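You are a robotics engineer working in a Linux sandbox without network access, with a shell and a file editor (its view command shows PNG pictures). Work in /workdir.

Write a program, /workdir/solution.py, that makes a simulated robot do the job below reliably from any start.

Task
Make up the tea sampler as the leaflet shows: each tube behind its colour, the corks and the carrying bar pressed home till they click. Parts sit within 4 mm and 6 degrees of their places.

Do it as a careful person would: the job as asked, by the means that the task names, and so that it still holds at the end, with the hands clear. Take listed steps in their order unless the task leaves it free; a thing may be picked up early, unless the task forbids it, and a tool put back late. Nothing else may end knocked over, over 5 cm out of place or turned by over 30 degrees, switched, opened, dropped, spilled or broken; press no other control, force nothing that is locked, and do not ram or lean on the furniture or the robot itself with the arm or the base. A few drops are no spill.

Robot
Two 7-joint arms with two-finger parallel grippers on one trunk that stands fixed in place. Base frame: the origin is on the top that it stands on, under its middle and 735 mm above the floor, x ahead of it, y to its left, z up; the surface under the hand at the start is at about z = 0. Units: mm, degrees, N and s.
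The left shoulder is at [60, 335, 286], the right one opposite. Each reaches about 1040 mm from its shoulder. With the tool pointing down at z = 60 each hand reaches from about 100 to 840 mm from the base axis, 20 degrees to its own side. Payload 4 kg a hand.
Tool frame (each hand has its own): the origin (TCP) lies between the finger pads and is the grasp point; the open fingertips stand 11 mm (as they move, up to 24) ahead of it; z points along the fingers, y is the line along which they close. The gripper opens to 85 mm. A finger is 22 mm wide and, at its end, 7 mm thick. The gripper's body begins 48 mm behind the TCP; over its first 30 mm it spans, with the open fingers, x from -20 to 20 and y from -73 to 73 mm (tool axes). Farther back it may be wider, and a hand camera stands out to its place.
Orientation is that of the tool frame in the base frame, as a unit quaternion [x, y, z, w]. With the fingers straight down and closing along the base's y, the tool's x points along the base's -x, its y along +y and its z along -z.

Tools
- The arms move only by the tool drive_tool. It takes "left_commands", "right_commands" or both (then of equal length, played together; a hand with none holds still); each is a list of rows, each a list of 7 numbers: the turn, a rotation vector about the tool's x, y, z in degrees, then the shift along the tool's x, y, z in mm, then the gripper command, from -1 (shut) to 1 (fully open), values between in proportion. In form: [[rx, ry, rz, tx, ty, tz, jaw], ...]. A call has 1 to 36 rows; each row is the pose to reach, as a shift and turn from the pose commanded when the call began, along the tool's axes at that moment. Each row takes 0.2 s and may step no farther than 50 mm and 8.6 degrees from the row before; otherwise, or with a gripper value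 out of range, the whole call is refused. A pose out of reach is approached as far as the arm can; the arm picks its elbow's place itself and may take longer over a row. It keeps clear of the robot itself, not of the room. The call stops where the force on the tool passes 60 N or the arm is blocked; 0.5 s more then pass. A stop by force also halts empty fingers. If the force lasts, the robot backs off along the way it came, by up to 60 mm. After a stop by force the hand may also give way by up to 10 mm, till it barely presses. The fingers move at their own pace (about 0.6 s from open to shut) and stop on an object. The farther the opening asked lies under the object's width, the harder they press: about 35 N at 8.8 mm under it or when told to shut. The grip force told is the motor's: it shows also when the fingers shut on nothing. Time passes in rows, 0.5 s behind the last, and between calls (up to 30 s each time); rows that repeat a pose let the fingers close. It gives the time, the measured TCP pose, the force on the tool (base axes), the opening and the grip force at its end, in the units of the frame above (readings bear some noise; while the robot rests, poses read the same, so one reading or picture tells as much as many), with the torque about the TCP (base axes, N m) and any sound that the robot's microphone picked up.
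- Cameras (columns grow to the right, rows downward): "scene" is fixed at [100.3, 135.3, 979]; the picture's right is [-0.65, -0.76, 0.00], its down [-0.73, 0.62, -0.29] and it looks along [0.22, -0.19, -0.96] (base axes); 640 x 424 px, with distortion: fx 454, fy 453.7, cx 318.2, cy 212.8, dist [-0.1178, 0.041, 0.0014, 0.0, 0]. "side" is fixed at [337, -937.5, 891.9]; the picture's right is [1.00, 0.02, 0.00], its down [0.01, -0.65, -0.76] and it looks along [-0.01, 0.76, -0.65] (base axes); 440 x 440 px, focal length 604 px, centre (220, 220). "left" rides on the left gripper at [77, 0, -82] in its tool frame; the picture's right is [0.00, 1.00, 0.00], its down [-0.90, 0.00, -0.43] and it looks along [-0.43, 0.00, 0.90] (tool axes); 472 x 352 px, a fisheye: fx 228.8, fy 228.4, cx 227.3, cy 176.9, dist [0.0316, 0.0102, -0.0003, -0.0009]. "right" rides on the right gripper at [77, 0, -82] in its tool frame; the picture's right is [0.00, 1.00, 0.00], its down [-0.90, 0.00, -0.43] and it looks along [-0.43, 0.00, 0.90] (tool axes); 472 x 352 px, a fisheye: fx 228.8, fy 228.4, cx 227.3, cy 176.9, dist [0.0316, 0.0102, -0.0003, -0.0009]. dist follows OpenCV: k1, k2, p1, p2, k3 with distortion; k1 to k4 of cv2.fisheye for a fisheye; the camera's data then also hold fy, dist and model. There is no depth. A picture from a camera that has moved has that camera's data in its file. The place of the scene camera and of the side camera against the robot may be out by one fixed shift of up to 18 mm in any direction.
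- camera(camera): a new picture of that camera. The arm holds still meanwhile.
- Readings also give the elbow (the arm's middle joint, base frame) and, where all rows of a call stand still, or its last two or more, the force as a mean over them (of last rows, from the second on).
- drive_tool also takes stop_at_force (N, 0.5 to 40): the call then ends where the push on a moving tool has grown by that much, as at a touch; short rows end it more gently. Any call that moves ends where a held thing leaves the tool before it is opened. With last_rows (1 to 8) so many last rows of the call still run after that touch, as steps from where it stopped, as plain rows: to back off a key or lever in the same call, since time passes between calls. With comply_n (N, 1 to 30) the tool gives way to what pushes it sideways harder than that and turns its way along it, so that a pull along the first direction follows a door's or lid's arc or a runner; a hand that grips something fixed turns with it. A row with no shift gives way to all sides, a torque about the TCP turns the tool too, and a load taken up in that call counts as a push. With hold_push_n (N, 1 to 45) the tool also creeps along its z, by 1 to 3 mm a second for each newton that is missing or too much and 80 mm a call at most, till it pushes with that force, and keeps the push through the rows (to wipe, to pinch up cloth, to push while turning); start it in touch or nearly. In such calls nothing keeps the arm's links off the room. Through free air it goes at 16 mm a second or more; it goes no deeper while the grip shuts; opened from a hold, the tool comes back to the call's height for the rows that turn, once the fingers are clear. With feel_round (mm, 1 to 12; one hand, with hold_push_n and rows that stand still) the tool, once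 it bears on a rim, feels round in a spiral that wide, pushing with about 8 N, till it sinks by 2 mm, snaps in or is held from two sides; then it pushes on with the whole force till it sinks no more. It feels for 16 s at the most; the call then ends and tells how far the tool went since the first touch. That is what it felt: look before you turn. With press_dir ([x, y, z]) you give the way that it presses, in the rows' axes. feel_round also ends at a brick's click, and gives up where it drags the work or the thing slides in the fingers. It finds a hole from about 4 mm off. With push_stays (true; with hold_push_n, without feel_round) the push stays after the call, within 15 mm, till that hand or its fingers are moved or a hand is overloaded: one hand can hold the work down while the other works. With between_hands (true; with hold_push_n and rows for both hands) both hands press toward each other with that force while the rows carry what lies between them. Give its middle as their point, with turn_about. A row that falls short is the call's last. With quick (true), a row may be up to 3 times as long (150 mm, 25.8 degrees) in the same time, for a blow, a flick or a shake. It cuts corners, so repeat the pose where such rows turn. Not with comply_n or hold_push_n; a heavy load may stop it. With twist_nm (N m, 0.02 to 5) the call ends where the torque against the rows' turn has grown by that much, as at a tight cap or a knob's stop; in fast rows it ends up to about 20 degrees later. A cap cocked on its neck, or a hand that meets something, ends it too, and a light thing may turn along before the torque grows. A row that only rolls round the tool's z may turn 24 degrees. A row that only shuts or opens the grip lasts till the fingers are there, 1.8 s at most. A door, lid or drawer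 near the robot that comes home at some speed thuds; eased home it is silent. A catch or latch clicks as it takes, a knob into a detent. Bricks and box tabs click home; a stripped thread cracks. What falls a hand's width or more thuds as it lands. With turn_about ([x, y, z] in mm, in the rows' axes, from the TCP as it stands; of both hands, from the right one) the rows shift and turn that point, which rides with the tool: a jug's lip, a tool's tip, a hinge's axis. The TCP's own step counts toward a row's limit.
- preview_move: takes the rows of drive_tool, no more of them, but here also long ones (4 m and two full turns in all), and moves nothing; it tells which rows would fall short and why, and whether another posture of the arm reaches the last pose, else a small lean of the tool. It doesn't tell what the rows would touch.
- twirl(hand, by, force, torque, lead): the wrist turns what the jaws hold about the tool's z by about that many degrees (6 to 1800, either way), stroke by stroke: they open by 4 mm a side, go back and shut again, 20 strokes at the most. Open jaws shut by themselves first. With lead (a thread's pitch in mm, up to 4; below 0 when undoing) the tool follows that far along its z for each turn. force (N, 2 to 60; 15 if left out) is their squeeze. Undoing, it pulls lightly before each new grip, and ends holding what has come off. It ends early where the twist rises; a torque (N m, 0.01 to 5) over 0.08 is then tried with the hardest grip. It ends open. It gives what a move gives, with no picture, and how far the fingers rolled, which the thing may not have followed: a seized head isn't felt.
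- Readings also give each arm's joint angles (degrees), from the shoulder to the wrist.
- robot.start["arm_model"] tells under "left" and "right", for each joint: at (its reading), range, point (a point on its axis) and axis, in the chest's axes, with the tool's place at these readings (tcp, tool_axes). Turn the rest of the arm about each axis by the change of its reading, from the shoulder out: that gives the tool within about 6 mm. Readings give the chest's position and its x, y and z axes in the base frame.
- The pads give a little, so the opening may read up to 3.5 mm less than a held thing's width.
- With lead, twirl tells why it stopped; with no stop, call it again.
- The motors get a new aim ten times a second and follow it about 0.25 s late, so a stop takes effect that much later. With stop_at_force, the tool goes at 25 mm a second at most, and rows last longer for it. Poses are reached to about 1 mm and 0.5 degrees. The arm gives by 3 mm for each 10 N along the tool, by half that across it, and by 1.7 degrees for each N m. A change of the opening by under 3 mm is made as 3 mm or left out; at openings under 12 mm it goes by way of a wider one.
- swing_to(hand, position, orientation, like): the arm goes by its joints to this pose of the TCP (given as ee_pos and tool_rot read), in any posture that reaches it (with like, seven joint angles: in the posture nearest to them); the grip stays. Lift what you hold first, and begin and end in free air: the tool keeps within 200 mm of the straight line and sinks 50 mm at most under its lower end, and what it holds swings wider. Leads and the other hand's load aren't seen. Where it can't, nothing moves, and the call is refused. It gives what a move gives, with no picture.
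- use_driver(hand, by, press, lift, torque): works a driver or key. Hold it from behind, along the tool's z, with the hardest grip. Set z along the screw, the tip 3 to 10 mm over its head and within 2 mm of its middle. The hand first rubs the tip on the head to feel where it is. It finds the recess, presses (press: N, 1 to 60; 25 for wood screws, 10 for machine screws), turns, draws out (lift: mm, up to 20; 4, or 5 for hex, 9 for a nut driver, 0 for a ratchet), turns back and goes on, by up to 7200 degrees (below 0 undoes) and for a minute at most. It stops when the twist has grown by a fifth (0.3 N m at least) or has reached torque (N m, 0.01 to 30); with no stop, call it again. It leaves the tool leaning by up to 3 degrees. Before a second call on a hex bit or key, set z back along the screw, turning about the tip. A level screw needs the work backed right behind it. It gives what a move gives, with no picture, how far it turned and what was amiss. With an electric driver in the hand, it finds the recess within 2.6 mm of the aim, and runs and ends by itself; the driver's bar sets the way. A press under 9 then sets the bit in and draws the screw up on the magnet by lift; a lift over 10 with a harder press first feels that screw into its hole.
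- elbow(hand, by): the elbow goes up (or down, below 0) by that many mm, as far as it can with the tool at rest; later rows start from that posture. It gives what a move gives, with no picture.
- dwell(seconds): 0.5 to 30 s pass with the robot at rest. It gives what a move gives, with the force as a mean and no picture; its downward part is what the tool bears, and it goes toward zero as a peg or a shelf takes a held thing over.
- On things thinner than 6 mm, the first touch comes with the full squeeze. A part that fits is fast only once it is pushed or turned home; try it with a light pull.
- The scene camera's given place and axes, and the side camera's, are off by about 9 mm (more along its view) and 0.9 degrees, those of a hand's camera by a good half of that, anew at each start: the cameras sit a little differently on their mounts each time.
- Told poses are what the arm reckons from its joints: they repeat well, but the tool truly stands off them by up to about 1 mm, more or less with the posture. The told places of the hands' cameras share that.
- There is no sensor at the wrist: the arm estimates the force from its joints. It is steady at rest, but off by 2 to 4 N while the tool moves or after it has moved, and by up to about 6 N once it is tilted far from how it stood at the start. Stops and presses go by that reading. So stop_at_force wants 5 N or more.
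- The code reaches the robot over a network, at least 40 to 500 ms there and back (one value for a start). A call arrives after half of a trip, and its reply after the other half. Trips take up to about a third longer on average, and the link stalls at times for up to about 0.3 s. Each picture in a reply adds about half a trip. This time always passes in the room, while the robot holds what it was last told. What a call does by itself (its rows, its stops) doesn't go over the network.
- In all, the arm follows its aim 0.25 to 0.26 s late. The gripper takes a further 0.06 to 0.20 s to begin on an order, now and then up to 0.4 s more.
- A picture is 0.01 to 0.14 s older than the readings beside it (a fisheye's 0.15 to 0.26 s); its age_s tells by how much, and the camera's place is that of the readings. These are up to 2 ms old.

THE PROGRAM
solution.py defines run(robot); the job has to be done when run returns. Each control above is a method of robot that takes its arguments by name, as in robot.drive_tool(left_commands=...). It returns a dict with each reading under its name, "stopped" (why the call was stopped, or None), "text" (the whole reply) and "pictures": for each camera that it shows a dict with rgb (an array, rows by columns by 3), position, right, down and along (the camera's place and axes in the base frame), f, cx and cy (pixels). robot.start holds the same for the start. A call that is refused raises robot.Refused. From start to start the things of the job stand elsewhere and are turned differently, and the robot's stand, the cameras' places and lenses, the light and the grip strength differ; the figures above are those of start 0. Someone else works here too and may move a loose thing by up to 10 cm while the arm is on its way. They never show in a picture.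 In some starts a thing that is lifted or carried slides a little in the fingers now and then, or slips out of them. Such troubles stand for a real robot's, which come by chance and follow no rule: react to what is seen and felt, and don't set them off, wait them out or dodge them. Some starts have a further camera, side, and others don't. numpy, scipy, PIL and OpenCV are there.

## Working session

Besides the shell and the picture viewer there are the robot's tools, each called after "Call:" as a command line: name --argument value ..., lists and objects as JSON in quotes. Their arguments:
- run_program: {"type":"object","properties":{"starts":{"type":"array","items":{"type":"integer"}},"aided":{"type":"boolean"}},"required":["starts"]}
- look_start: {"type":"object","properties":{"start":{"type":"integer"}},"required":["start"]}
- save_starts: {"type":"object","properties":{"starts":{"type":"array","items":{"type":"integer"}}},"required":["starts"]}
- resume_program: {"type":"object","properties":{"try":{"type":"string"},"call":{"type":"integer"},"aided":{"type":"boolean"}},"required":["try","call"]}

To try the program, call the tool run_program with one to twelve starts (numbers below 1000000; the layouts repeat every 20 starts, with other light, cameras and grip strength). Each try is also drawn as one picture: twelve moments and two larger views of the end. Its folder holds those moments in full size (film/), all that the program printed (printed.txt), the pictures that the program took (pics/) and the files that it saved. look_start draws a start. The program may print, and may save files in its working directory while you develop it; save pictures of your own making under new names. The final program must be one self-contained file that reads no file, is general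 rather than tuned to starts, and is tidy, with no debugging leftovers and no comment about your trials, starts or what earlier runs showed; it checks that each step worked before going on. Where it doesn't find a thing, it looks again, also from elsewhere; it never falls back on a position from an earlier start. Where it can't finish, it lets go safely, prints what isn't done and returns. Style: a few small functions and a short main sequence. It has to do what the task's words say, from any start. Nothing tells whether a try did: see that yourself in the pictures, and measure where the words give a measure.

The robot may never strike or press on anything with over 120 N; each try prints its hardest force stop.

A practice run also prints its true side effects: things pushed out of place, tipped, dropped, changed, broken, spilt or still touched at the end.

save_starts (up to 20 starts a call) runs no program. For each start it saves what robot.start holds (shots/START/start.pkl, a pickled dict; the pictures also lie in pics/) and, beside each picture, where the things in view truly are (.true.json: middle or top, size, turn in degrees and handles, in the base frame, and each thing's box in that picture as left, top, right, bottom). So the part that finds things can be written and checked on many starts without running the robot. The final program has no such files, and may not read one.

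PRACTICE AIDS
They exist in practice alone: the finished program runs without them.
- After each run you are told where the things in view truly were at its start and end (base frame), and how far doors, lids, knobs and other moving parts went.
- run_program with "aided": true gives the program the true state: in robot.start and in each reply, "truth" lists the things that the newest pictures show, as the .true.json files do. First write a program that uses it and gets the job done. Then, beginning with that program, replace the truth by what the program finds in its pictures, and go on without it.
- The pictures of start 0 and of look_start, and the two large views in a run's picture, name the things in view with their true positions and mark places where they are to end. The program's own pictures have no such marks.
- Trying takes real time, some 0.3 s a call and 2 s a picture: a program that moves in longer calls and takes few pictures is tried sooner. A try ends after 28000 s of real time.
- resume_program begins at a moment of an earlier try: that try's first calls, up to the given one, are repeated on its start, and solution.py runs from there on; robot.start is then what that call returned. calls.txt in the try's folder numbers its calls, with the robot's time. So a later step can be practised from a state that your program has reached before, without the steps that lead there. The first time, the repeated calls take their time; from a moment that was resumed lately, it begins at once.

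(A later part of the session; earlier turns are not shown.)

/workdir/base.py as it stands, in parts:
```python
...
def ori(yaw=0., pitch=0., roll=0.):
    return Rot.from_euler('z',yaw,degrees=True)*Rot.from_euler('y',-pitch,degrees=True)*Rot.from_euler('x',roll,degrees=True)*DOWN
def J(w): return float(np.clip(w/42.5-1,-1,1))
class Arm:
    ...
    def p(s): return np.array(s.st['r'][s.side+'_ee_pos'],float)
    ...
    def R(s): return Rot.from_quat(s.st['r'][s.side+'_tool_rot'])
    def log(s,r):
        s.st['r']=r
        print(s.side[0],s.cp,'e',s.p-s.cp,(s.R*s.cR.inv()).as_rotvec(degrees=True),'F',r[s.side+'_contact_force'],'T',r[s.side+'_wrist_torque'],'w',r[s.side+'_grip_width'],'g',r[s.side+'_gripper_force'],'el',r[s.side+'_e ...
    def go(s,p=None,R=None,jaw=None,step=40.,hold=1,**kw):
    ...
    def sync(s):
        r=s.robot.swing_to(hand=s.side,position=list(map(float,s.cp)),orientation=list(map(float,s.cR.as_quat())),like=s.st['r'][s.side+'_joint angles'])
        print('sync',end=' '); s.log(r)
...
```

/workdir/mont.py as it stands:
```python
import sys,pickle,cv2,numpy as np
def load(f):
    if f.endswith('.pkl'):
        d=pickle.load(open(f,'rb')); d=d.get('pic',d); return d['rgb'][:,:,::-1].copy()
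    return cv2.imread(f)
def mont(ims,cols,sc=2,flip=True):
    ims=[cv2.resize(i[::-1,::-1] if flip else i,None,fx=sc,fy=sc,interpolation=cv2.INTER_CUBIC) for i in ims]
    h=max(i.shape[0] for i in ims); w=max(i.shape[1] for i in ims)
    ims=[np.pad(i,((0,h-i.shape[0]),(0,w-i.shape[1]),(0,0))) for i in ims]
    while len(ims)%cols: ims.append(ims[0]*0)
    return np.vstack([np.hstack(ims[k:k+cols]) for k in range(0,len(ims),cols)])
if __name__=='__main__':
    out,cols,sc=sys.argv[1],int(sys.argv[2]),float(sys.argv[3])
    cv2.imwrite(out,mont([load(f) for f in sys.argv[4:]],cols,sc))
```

```bash
cd /workdir; head -78 runs/007_start0/printed.txt | sed "s/'stops so far: 1'//; s/el \[[^]]*\]//" | cut -c1-260 | awk 'NR<=22 || NR>=36'; R=runs/007_start0; python3 mont.py v/a.png 4 1 $R/t*.pkl $R/u*.pkl; ls $R/pics | grep side.png
```

```text
[112.3, 520.9, 658.1] [-71.0, 28.8, -103.7, 108.2, 28.9, 80.3, 109.6]
l [350.3 320.  299. ] e [0.3 0.2 0. ] [-0.   -0.    0.11] F [1.0, 0.3, 1.4] T [-0.08, 0.1, 0.05] w 44.8 g 0.1  t 167.5 []
[-83.4, 7.6, -91.5, 108.1, 8.4, 71.7, 138.5]
r [ 297. -191.  200.] e [-0.4  0.1 -0.6] [-0.08 -0.24 -0.  ] F [1.8, -0.5, 0.1] T [0.05, 0.33, -0.04] w 45.6 g 0.0  t 169.0 []
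r [ 297. -191.   80.] e [ 0.2  1.  -0.3] [ 0.   -0.16 -0.16] F [1.2, 0.0, -0.3] T [-0.09, 0.12, -0.09] w 45.6 g 0.1  t 170.5 []
r [ 297. -191.   45.] e [ 0.   0.4 -0.3] [ 0.   -0.16 -0.16] F [0.3, -0.1, -0.5] T [0.08, 0.0, -0.07] w 45.6 g 0.1  t 172.7 []
r [ 297. -191.   45.] e [ 0.   0.4 -0.2] [ 0.   -0.16 -0.16] F [0.2, -0.2, -0.5] T [0.08, 0.0, -0.07] w 26.8 g 34.5  t 174.6 []
r [ 297. -191.  200.] e [-0.3  0.1  0.2] [ 0.   -0.16 -0.16] F [-0.1, 2.0, -2.6] T [-0.33, 0.0, -0.01] w 26.8 g 34.8  t 176.3 []
r [421.5  81.9 200. ] e [0.3 0.7 0.4] [ 0.   -0.16 -0.  ] F [0.6, 0.7, 0.1] T [-0.13, 0.18, -0.05] w 26.8 g 34.9  t 179.1 []
r [421.5  81.9 165. ] e [0.2 0.  0.4] [ 0.   -0.16 -0.  ] F [-0.3, 1.1, -1.4] T [-0.24, 0.14, -0.06] w 26.8 g 34.9  t 180.2 []
r [421.5  81.9 160. ] e [0.2 0.2 0.5] [ 0.   -0.16 -0.  ] F [1.0, 0.3, -0.6] T [-0.03, 0.27, -0.08] w 26.8 g 34.6  t 181.9 []
r [421.5  81.9 158. ] e [0.1 0.1 0.6] [ 0.   -0.16 -0.  ] F [0.5, 0.4, -0.2] T [-0.07, 0.11, -0.1] w 26.8 g 35.4  t 183.2 []
r [421.5  81.9 156. ] e [0.2 0.1 0.4] [ 0.   -0.16 -0.  ] F [-0.1, 0.1, -0.2] T [0.01, 0.11, 0.08] w 26.8 g 35.0  t 184.5 []
r [421.5  81.9 154. ] e [0.3 0.1 0.4] [ 0.   -0.16 -0.  ] F [0.3, 0.3, 0.2] T [-0.07, 0.18, -0.04] w 26.8 g 34.6  t 185.9 []
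r [421.5  81.9 152. ] e [0.3 0.5 0.1] [ 0.   -0.16 -0.  ] F [0.7, 0.6, 0.3] T [-0.14, 0.21, -0.01] w 26.8 g 34.5  t 187.2 []
r [421.5  81.9 150. ] e [0.4 0.6 0.2] [ 0.   -0.16 -0.  ] F [0.5, 0.7, 0.5] T [-0.05, 0.19, -0.04] w 26.8 g 34.5  t 188.5 []
r [421.5  81.9 148. ] e [0.2 0.3 0.1] [ 0.   -0.16 -0.  ] F [0.6, 1.1, 0.8] T [-0.21, 0.18, 0.02] w 26.8 g 34.9  t 189.8 []
r [421.5  81.9 146. ] e [0.5 0.3 0.3] [ 0.   -0.16 -0.  ] F [1.0, 1.3, 0.4] T [-0.23, 0.16, -0.13] w 26.8 g 34.9  t 191.2 []
r [421.5  81.9 144. ] e [0.9 0.7 2. ] [ 0.   -0.32 -0.  ] F [0.8, 1.0, 3.4] T [-0.23, 0.15, -0.05] w 26.8 g 35.2  t 192.5 []
r [421.5  81.9 142. ] e [0.7 0.5 3.9] [ 0.08 -0.24 -0.  ] F [0.9, 1.2, 4.9] T [-0.22, 0.1, -0.07] w 26.8 g 34.5  t 193.8 []
r [421.5  81.9 140. ] e [0.9 1.1 5.7] [ 0.08 -0.41 -0.  ] F [0.2, 0.3, 8.1] T [-0.15, 0.09, -0.1] w 26.8 g 34.8  t 195.1 []
r [421.5  81.9 140. ] e [0.9 1.  6. ] [ 0.08 -0.41 -0.  ] F [0.7, 0.8, 0.1] T [-0.12, 0.1, -0.07] w 45.2 g 0.0  t 197.4 []
r [421.5  38.9 150. ] e [0.1 0.1 0.5] [ 0.08 -0.24 -0.  ] F [1.6, 0.8, 0.6] T [-0.14, 0.27, -0.01] w 26.8 g 34.5  t 220.7 []
r [421.5  38.9 148. ] e [0.3 0.1 0. ] [ 0.08 -0.24 -0.  ] F [0.9, 1.1, 1.0] T [-0.19, 0.26, 0.01] w 26.8 g 34.8  t 222.0 []
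r [421.5  38.9 146. ] e [ 0.2 -0.   0.2] [ 0.08 -0.24 -0.  ] F [0.9, 0.6, 0.9] T [-0.05, 0.22, 0.02] w 26.8 g 34.5  t 223.3 []
r [421.5  38.9 144. ] e [0.5 0.4 2. ] [ 0.08 -0.41 -0.  ] F [0.7, 0.3, 4.2] T [-0.03, 0.15, -0.01] w 26.8 g 34.7  t 224.7 []
r [421.5  38.9 142. ] e [0.9 0.7 4.1] [ 0.24 -0.41 -0.  ] F [0.1, 0.0, 7.4] T [-0.04, 0.16, -0.04] w 26.8 g 35.2  t 226.0 []
r [421.5  38.9 140. ] e [0.9 1.  6. ] [ 0.16 -0.49 -0.  ] F [0.0, -0.1, 8.9] T [-0.04, 0.24, -0.05] w 26.8 g 34.2  t 227.3 []
r [421.5  38.9 140. ] e [0.9 1.1 6.2] [ 0.16 -0.49 -0.  ] F [0.2, 1.1, 0.0] T [-0.21, 0.07, -0.19] w 45.2 g 0.1  t 229.4 []
r [421.5  38.9 200. ] e [0.7 0.1 1.2] [-0.08 -0.24 -0.  ] F [-1.0, -0.3, -0.8] T [-0.02, -0.06, -0.06] w 45.2 g 0.1  t 230.7 []
r [ 301. -324.  200.] e [ 0.1  0.1 -0.5] [-0.16 -0.32 -0.  ] F [1.2, 2.2, -1.4] T [-0.26, 0.36, 0.07] w 45.2 g 0.1  t 233.7 []
r [ 301. -324.   80.] e [ 0.4  0.6 -0.1] [-0.08 -0.08 -0.  ] F [0.5, 0.6, -0.3] T [-0.05, 0.07, -0.05] w 45.2 g 0.0  t 235.2 []
r [ 301. -324.   45.] e [ 0.   0.2 -0.2] [ 0.   -0.16 -0.  ] F [-0.5, 1.5, 0.4] T [-0.2, 0.01, -0.1] w 45.2 g 0.0  t 236.9 []
r [ 301. -324.   45.] e [-0.3  0.2 -0.4] [ 0.   -0.16 -0.  ] F [-0.5, 1.3, 0.5] T [-0.18, 0.01, -0.1] w 26.8 g 35.1  t 238.7 []
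r [ 301. -324.  200.] e [0.3 0.6 0.3] [ 0.   -0.16 -0.  ] F [1.5, 0.5, -2.5] T [-0.11, 0.41, -0.13] w 26.8 g 34.6  t 240.5 []
r [421.5  -4.1 200. ] e [0.5 1.  0.3] [ 0.16 -0.32 -0.  ] F [0.1, -0.6, -1.1] T [0.07, -0.02, 0.05] w 26.8 g 35.0  t 243.2 []
r [421.5  -4.1 165. ] e [0.  0.2 0.4] [ 0.08 -0.24 -0.  ] F [2.1, 0.4, -1.4] T [-0.07, 0.33, -0.14] w 26.8 g 34.8  t 244.3 []
r [421.5  -4.1 146.4] e [1.6 0.4 0. ] [ 0.08 -0.24 -0.  ] F [1.0, 0.4, 0.5] T [-0.1, 0.19, -0.05] w 26.8 g 34.2  t 247.0 [, "stopped in row 10 (right hand): the force on the tool changed by as much as was asked; the commanded pose now lies on the row's line, a
r [421.5  -4.1 144.7] e [2.1 2.9 0. ] [ 0.41 -0.57 -0.  ] F [-2.4, -1.3, 24.1] T [-0.03, 0.38, -0.05] w 26.8 g 35.0  t 249.9 ['heard: snap', ]
r [421.5  -4.1 144.7] e [ 2.2  2.8 -0.6] [ 0.41 -0.57 -0.  ] F [2.5, 0.8, 0.1] T [-0.11, 0.41, -0.09] w 45.2 g 0.0  t 252.1 []
r [421.5  -4.1 200. ] e [  1.6   0.7 -13.2] [ 0.41 -0.57 -0.  ] F [1.6, 1.5, -0.5] T [-0.22, 0.31, -0.17] w 45.2 g 0.1  t 253.4 []
r [ 381. -234.  200.] e [  0.5   0.1 -14.4] [ 0.49 -0.49 -0.  ] F [0.4, 1.1, -0.2] T [-0.18, 0.13, -0.02] w 45.2 g 0.0  t 255.6 []
r [ 381. -234.   80.] e [  1.6   1.4 -14.5] [ 0.41 -0.41  0.16] F [2.3, 1.2, -0.1] T [-0.28, 0.28, -0.01] w 45.2 g 0.1  t 257.1 []
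r [ 381. -234.   45.] e [  1.4   0.8 -14.4] [ 0.41 -0.41 -0.  ] F [1.8, 1.3, -1.6] T [-0.14, 0.35, -0.08] w 45.2 g 0.0  t 258.8 []
r [ 381. -234.   45.] e [  1.1   1.  -12.4] [ 0.24 -0.08 -0.  ] F [-2.0, 0.3, 5.1] T [-0.14, 0.35, -0.12] w 26.8 g 34.9  t 260.7 []
r [ 381. -234.  200.] e [  1.3   0.7 -14.5] [ 0.24 -0.41 -0.  ] F [1.4, 0.6, 0.0] T [-0.12, 0.22, -0.11] w 26.8 g 34.9  t 262.4 []
r [421.5 -47.1 200. ] e [  1.1   1.4 -13.8] [ 0.24 -0.41 -0.  ] F [0.6, 0.7, -2.1] T [-0.14, 0.0, -0.11] w 26.8 g 34.8  t 264.4 []
r [421.5 -47.1 165. ] e [  0.8   0.2 -13.9] [ 0.24 -0.41 -0.  ] F [0.0, 0.7, -0.7] T [-0.17, 0.21, 0.0] w 26.8 g 35.2  t 265.5 []
r [421.5 -47.1 145.3] e [2.5 4.5 0. ] [ 0.65 -0.32  0.16] F [0.7, -0.3, 1.3] T [-0.02, 0.21, -0.09] w 26.8 g 35.0  t 268.1 [, "stopped in row 10 (right hand): the force on the tool changed by as much as was asked; the commanded pose now lies on the row's line,
r [421.5 -47.1 145.3] e [ 2.2  4.6 -1.3] [ 0.65 -0.32  0.16] F [0.9, -0.2, -1.0] T [-0.08, 0.25, -0.12] w 45.6 g 0.1  t 269.7 []
r [421.5 -47.1 200. ] e [ 1.9  3.8 -0.5] [ 0.73 -0.24  0.16] F [2.0, 1.2, -0.7] T [-0.14, 0.34, -0.18] w 45.6 g 0.1  t 271.0 []
r [ 381. -294.  200.] e [ 2.4  3.  -3.7] [ 0.73 -0.24  0.16] F [0.0, 0.5, -2.1] T [-0.18, 0.13, -0.11] w 45.6 g 0.0  t 273.3 []
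r [ 381. -294.   80.] e [ 3.5  4.5 -3.5] [ 0.73 -0.24  0.16] F [1.2, 1.0, 0.0] T [-0.14, 0.26, -0.01] w 45.6 g 0.0  t 274.8 []
r [ 381. -294.   45.] e [ 3.8  5.3 -3.1] [ 0.65 -0.32  0.16] F [0.7, 1.6, 0.0] T [-0.22, 0.19, -0.02] w 45.6 g 0.0  t 276.7 []
r [ 381. -294.   45.] e [ 3.3  4.9 -3.2] [ 0.65 -0.32  0.16] F [0.8, 1.9, 0.0] T [-0.28, 0.23, -0.14] w 26.8 g 35.1  t 278.6 []
r [ 381. -294.  200.] e [ 2.5  3.5 -3.3] [ 0.73 -0.24  0.16] F [0.6, 1.8, -1.7] T [-0.27, 0.21, -0.06] w 26.8 g 34.8  t 280.4 []
r [421.5 -90.1 200. ] e [ 2.4  3.7 -1.4] [ 0.73 -0.24  0.16] F [0.3, 0.0, -0.7] T [-0.03, 0.03, 0.03] w 26.8 g 35.0  t 282.5 []
r [421.5 -90.1 165. ] e [ 2.   3.2 -1.3] [ 0.65 -0.32  0.16] F [1.5, 1.9, 0.0] T [-0.34, 0.19, -0.08] w 26.8 g 35.3  t 283.6 []
r [421.5 -90.1 140. ] e [ 4.3  6.9 10.8] [ 0.81 -1.13  0.16] F [-1.5, 1.5, 22.7] T [-0.4, 0.04, 0.02] w 26.8 g 34.3  t 286.3 []
r [421.5 -90.1 140. ] e [ 4.3  7.2 11.6] [ 0.81 -1.13  0.16] F [1.0, 0.9, -0.7] T [-0.08, 0.17, -0.07] w 44.8 g 0.0  t 288.9 []
r [421.5 -90.1 200. ] e [ 2.1  3.5 -0.8] [ 0.73 -0.57  0.16] F [-0.9, 1.5, -0.3] T [-0.21, 0.02, -0.05] w 44.8 g 0.0  t 290.2 []
r [241.  -4. 200.] e [ 1.7  2.8 -1.3] [ 0.73 -0.57  0.16] F [1.1, 1.0, -0.7] T [-0.15, 0.17, -0.1] w 34.0 g 0.0  t 292.5 []
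r [241.  -4.  80.] e [ 1.8  3.6 -1.5] [ 0.49 -0.32  0.16] F [0.7, 1.2, 0.3] T [-0.2, 0.11, -0.02] w 34.0 g 0.0  t 294.0 []
r [241.  -4.  43.] e [ 2.6  4.3 -1.4] [ 0.49 -0.32  0.16] F [0.0, 0.4, 0.4] T [-0.1, -0.08, -0.15] w 34.0 g 0.0  t 296.1 []
r [241.  -4.  43.] e [ 2.7  4.3 -1.2] [ 0.49 -0.32  0.16] F [0.5, 0.4, 0.7] T [-0.07, -0.02, -0.16] w 18.0 g 35.1  t 298.0 []
228_side.png
231_side.png
235_side.png
```

View /workdir/v/a.png

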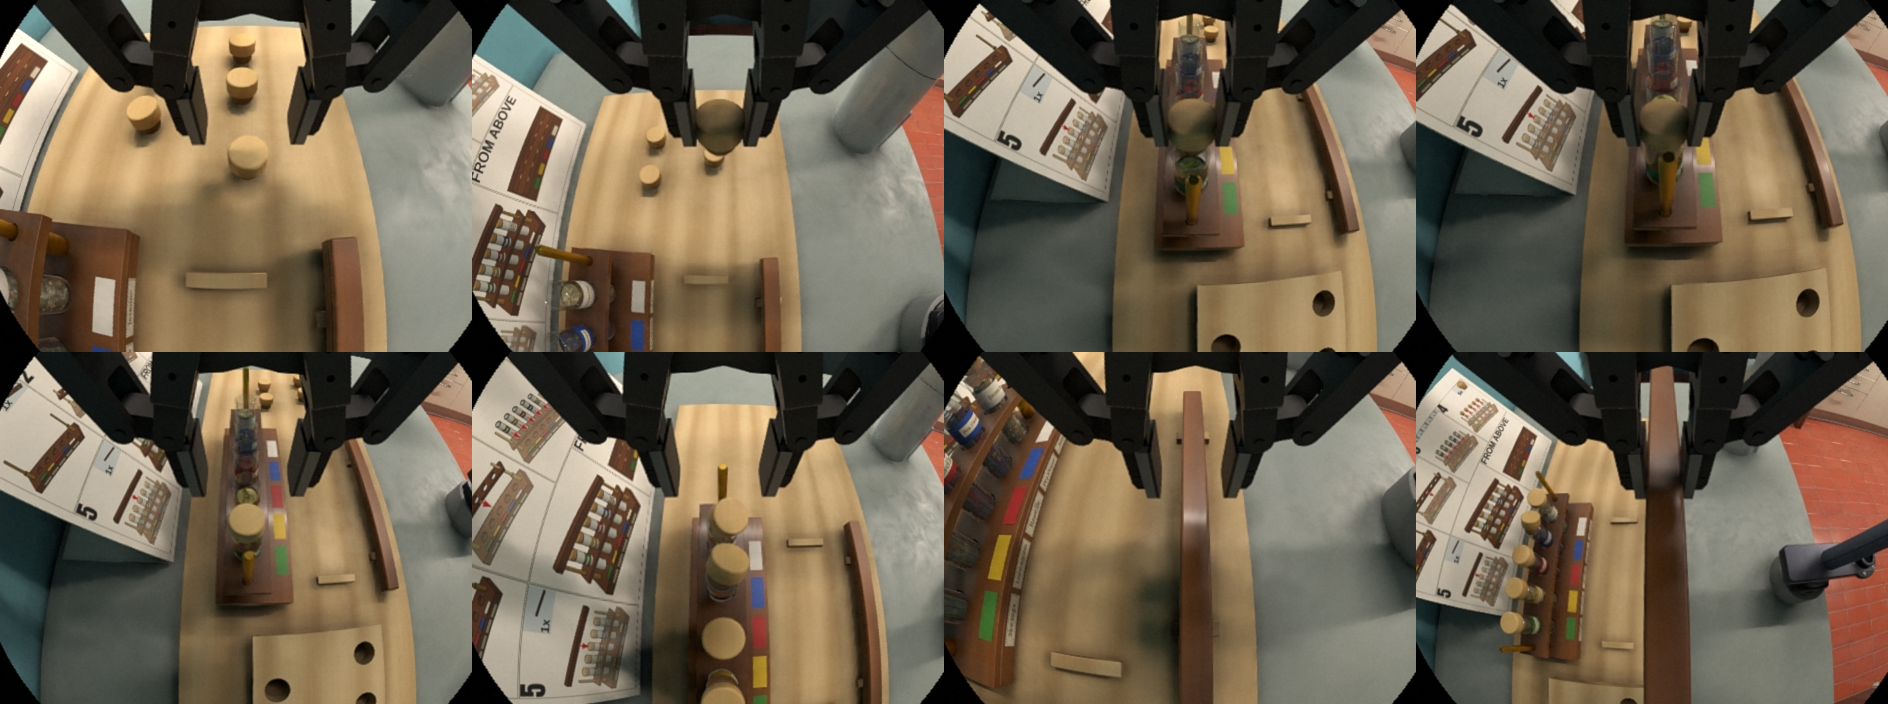

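```bash
cd /workdir; R=runs/007_start0; python3 - <<'E'
import cv2,numpy as np,glob
fs=sorted(glob.glob('runs/007_start0/pics/2*_side.png'))
ims=[cv2.resize(cv2.imread(f)[0:330,40:360],None,fx=2,fy=2,interpolation=cv2.INTER_CUBIC) for f in fs]
cv2.imwrite('v/a.png',np.hstack(ims))
E
```

```text
(no output)
```

View /workdir/v/a.png

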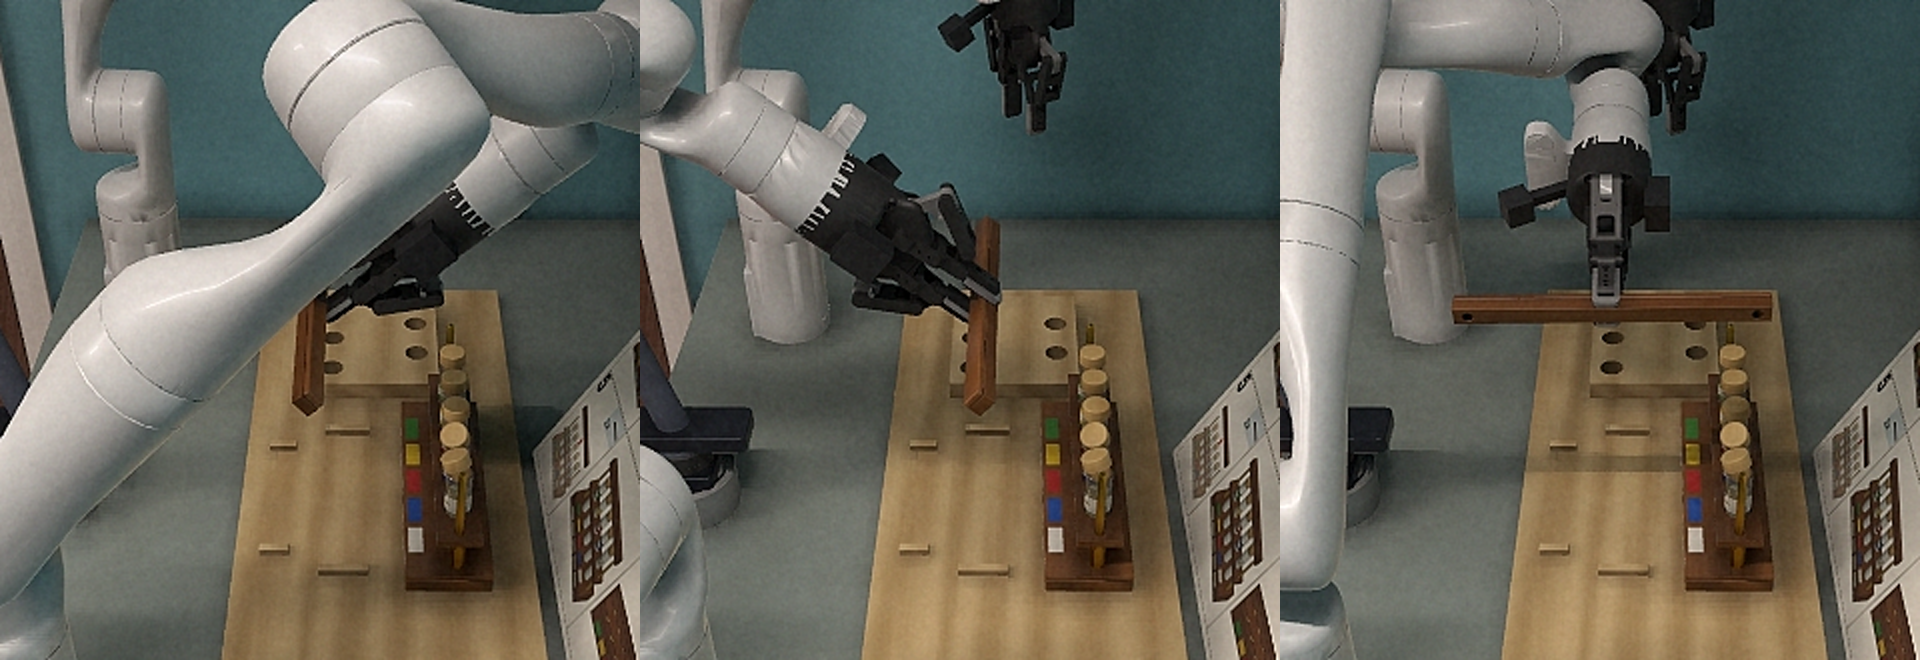

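```bash
cd /workdir; cat base.py > solution.py; cat >> solution.py <<'E'
def run(robot):
    st={'r':robot.start}
    L=Arm(robot,'left',st); R=Arm(robot,'right',st)
    T=robot.start['truth']; n=[0]
    pickle.dump({k:v for k,v in robot.start.items()},open('start.pkl','wb'))
    def get(T,name,near=None):
        c=[t for t in T if t['name']==name]
        if not c: return None
        return min(c,key=lambda t:np.linalg.norm(np.array(t['centre'])-near)) if near is not None else c[0]
    last={}
    def snap(A,tag,name=None):
        n[0]+=1; A.snap(f'{n[0]:03d}_{A.side[0]}_{tag}')
        if name:
            t=get(A.truth,name,A.p)
            print('##',tag,name,None if t is None else (t['centre'],np.array(t['centre'])-A.p,t['yaw'],t['tilt']))
            return t
    rack=np.array(get(T,'sampler rack')['centre']); X,Y=rack[0]+8.2,rack[1]
    def up(A): A.log(robot.elbow(hand=A.side,by=150))
    LP=[X-40,Y+300,300]; RP=[X-60,Y-300,300]
    R.go(RP,ori()); L.go([X-20,Y+40,280],ori()); snap(L,'cal')
    L.go([X-60,Y,195],ori(0,20)); snap(L,'cal')
    L.go([X-30,Y,200],ori(45)); snap(L,'cal')
    L.go([X-30,Y+20,200],ori(90)); snap(L,'cal')
    L.go([X-60,Y+260,220],ori(90)); up(L); snap(L,'stand')
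    L.go([X-90,Y+260,200],ori(0)); snap(L,'stand')
    L.go(LP,ori(90))
    R.go([X-20,Y-40,280],ori()); snap(R,'cal')
    R.go([X-60,Y,195],ori(0,20)); snap(R,'cal')
    R.go([X-30,Y,200],ori(-45)); snap(R,'cal')
    R.go([X-30,Y-20,200],ori(-90)); t=snap(R,'cal','hole plate')
    def pick(A,name,near,yaw0,w,dz,long=False,hover=40):
        for k in range(3):
            t=near; x,y,z=t['centre']; O=ori(yaw0+((t['yaw']%180)-90 if long else 0)); top=t['foot_top_z'][1]
            A.go([x,y,200],O,jaw=J(w)); A.go([x,y,top+dz+hover])
            t=snap(A,'hover',name) or near
            if np.linalg.norm(np.array(t['centre'])-near['centre'])>1.5:
                print('## MOVED'); near=t; A.go([x,y,200]); continue
            break
        r=A.go([x,y,top+dz],step=5,stop_at_force=10)
        A.go(jaw=-1,hold=1); snap(A,'grip',name)
        A.go([x,y,top+dz+30],step=15)
        return x,y
    def held(A): return 10<st['r'][A.side+'_grip_width']
    x,y=pick(R,'hole plate',t,-90,52,9,True)
    R.go([x,y,185],ori(-90)); snap(R,'lift','hole plate')
    R.go([X,Y,185]); R.go([X,Y,170]); snap(R,'over','hole plate')
    if not held(R): print('## LOST'); R.go(RP); snap(R,'lost'); R.snap('lostscene','scene'); return
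    R.go([X,Y,70],step=5,stop_at_force=8); z=R.p[2]
    if z>90: print('## JAM'); snap(R,'jam','hole plate'); return
    R.go(jaw=J(56),hold=2); R.go([X,Y,200]); R.sync(); snap(R,'done','hole plate'); R.go(RP)
    for k,c in enumerate(['green','yellow','red','blue','white']):
        name=c+' tea tube'
        x,y=pick(L,name,get(T,name),90,45,1)
        L.go([x,y,262]); up(L); snap(L,'lift',name); yy=Y+86-43*k
        L.go([X,yy,262]); L.go([X,yy,188]); snap(L,'over',name)
        if not held(L): print('## LOST'); L.go(LP); snap(L,'lost'); L.snap('lostscene','scene'); return
        L.go([X,yy,110],step=5,stop_at_force=8)
        if L.p[2]>135: print('## JAM'); snap(L,'jam',name); return
        L.go(jaw=J(45),hold=2); L.go([X,yy,200]); L.sync(); snap(L,'done',name)
    L.go(LP); up(L)
    for k in range(5):
        R.go([X-80,Y-265,200],ori(-90),jaw=1); up(R); snap(R,'corks')
        cs=[t for t in R.truth if t['name']=='cork' and t['centre'][2]<40]
        x,y=pick(R,'cork',max(cs,key=lambda t:t['centre'][1]),-90,45,10)
        R.go([x,y,200]); snap(R,'lift','cork'); yy=Y-86+43*k
        R.go([X,yy,200]); R.go([X,yy,168]); snap(R,'over','cork')
        if not held(R): print('## LOST'); R.go(RP); snap(R,'lost'); R.snap('lostscene','scene'); return
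        R.go([X,yy,140],step=3,stop_at_force=8)
        for f in (12,18,24,32):
            r=R.go(hold=5,hold_push_n=f)
            if 'heard' in r['text']: break
        R.go(jaw=J(45),hold=2); R.go([X,yy,215]); R.cp[2]=200; R.sync(); snap(R,'done','cork')
    R.go([X-150,Y,200],jaw=1); t=snap(R,'bar','carrying bar')
    x,y=pick(R,'carrying bar',t,-90,34,9,True)
    R.go([x,y,200],ori(-90)); snap(R,'lift','carrying bar')
    R.go([X,Y,200]); R.go([X,Y,182]); snap(R,'over','carrying bar')
    if not held(R): print('## LOST'); R.go(RP); snap(R,'lost'); R.snap('lostscene','scene'); return
    R.go([X,Y,155],step=3,stop_at_force=8)
    for f in (12,18,24,32,40):
        r=R.go(hold=5,hold_push_n=f)
        if 'heard' in r['text']: break
    R.go(jaw=J(45),hold=2); R.go([X,Y,240]); R.cp[2]=225; R.sync(); snap(R,'done','carrying bar')
    R.go([X-90,Y,220],ori(0,20),jaw=1); snap(R,'end','carrying bar')
    R.go(RP,ori())
E
```

```text
(no output)
```

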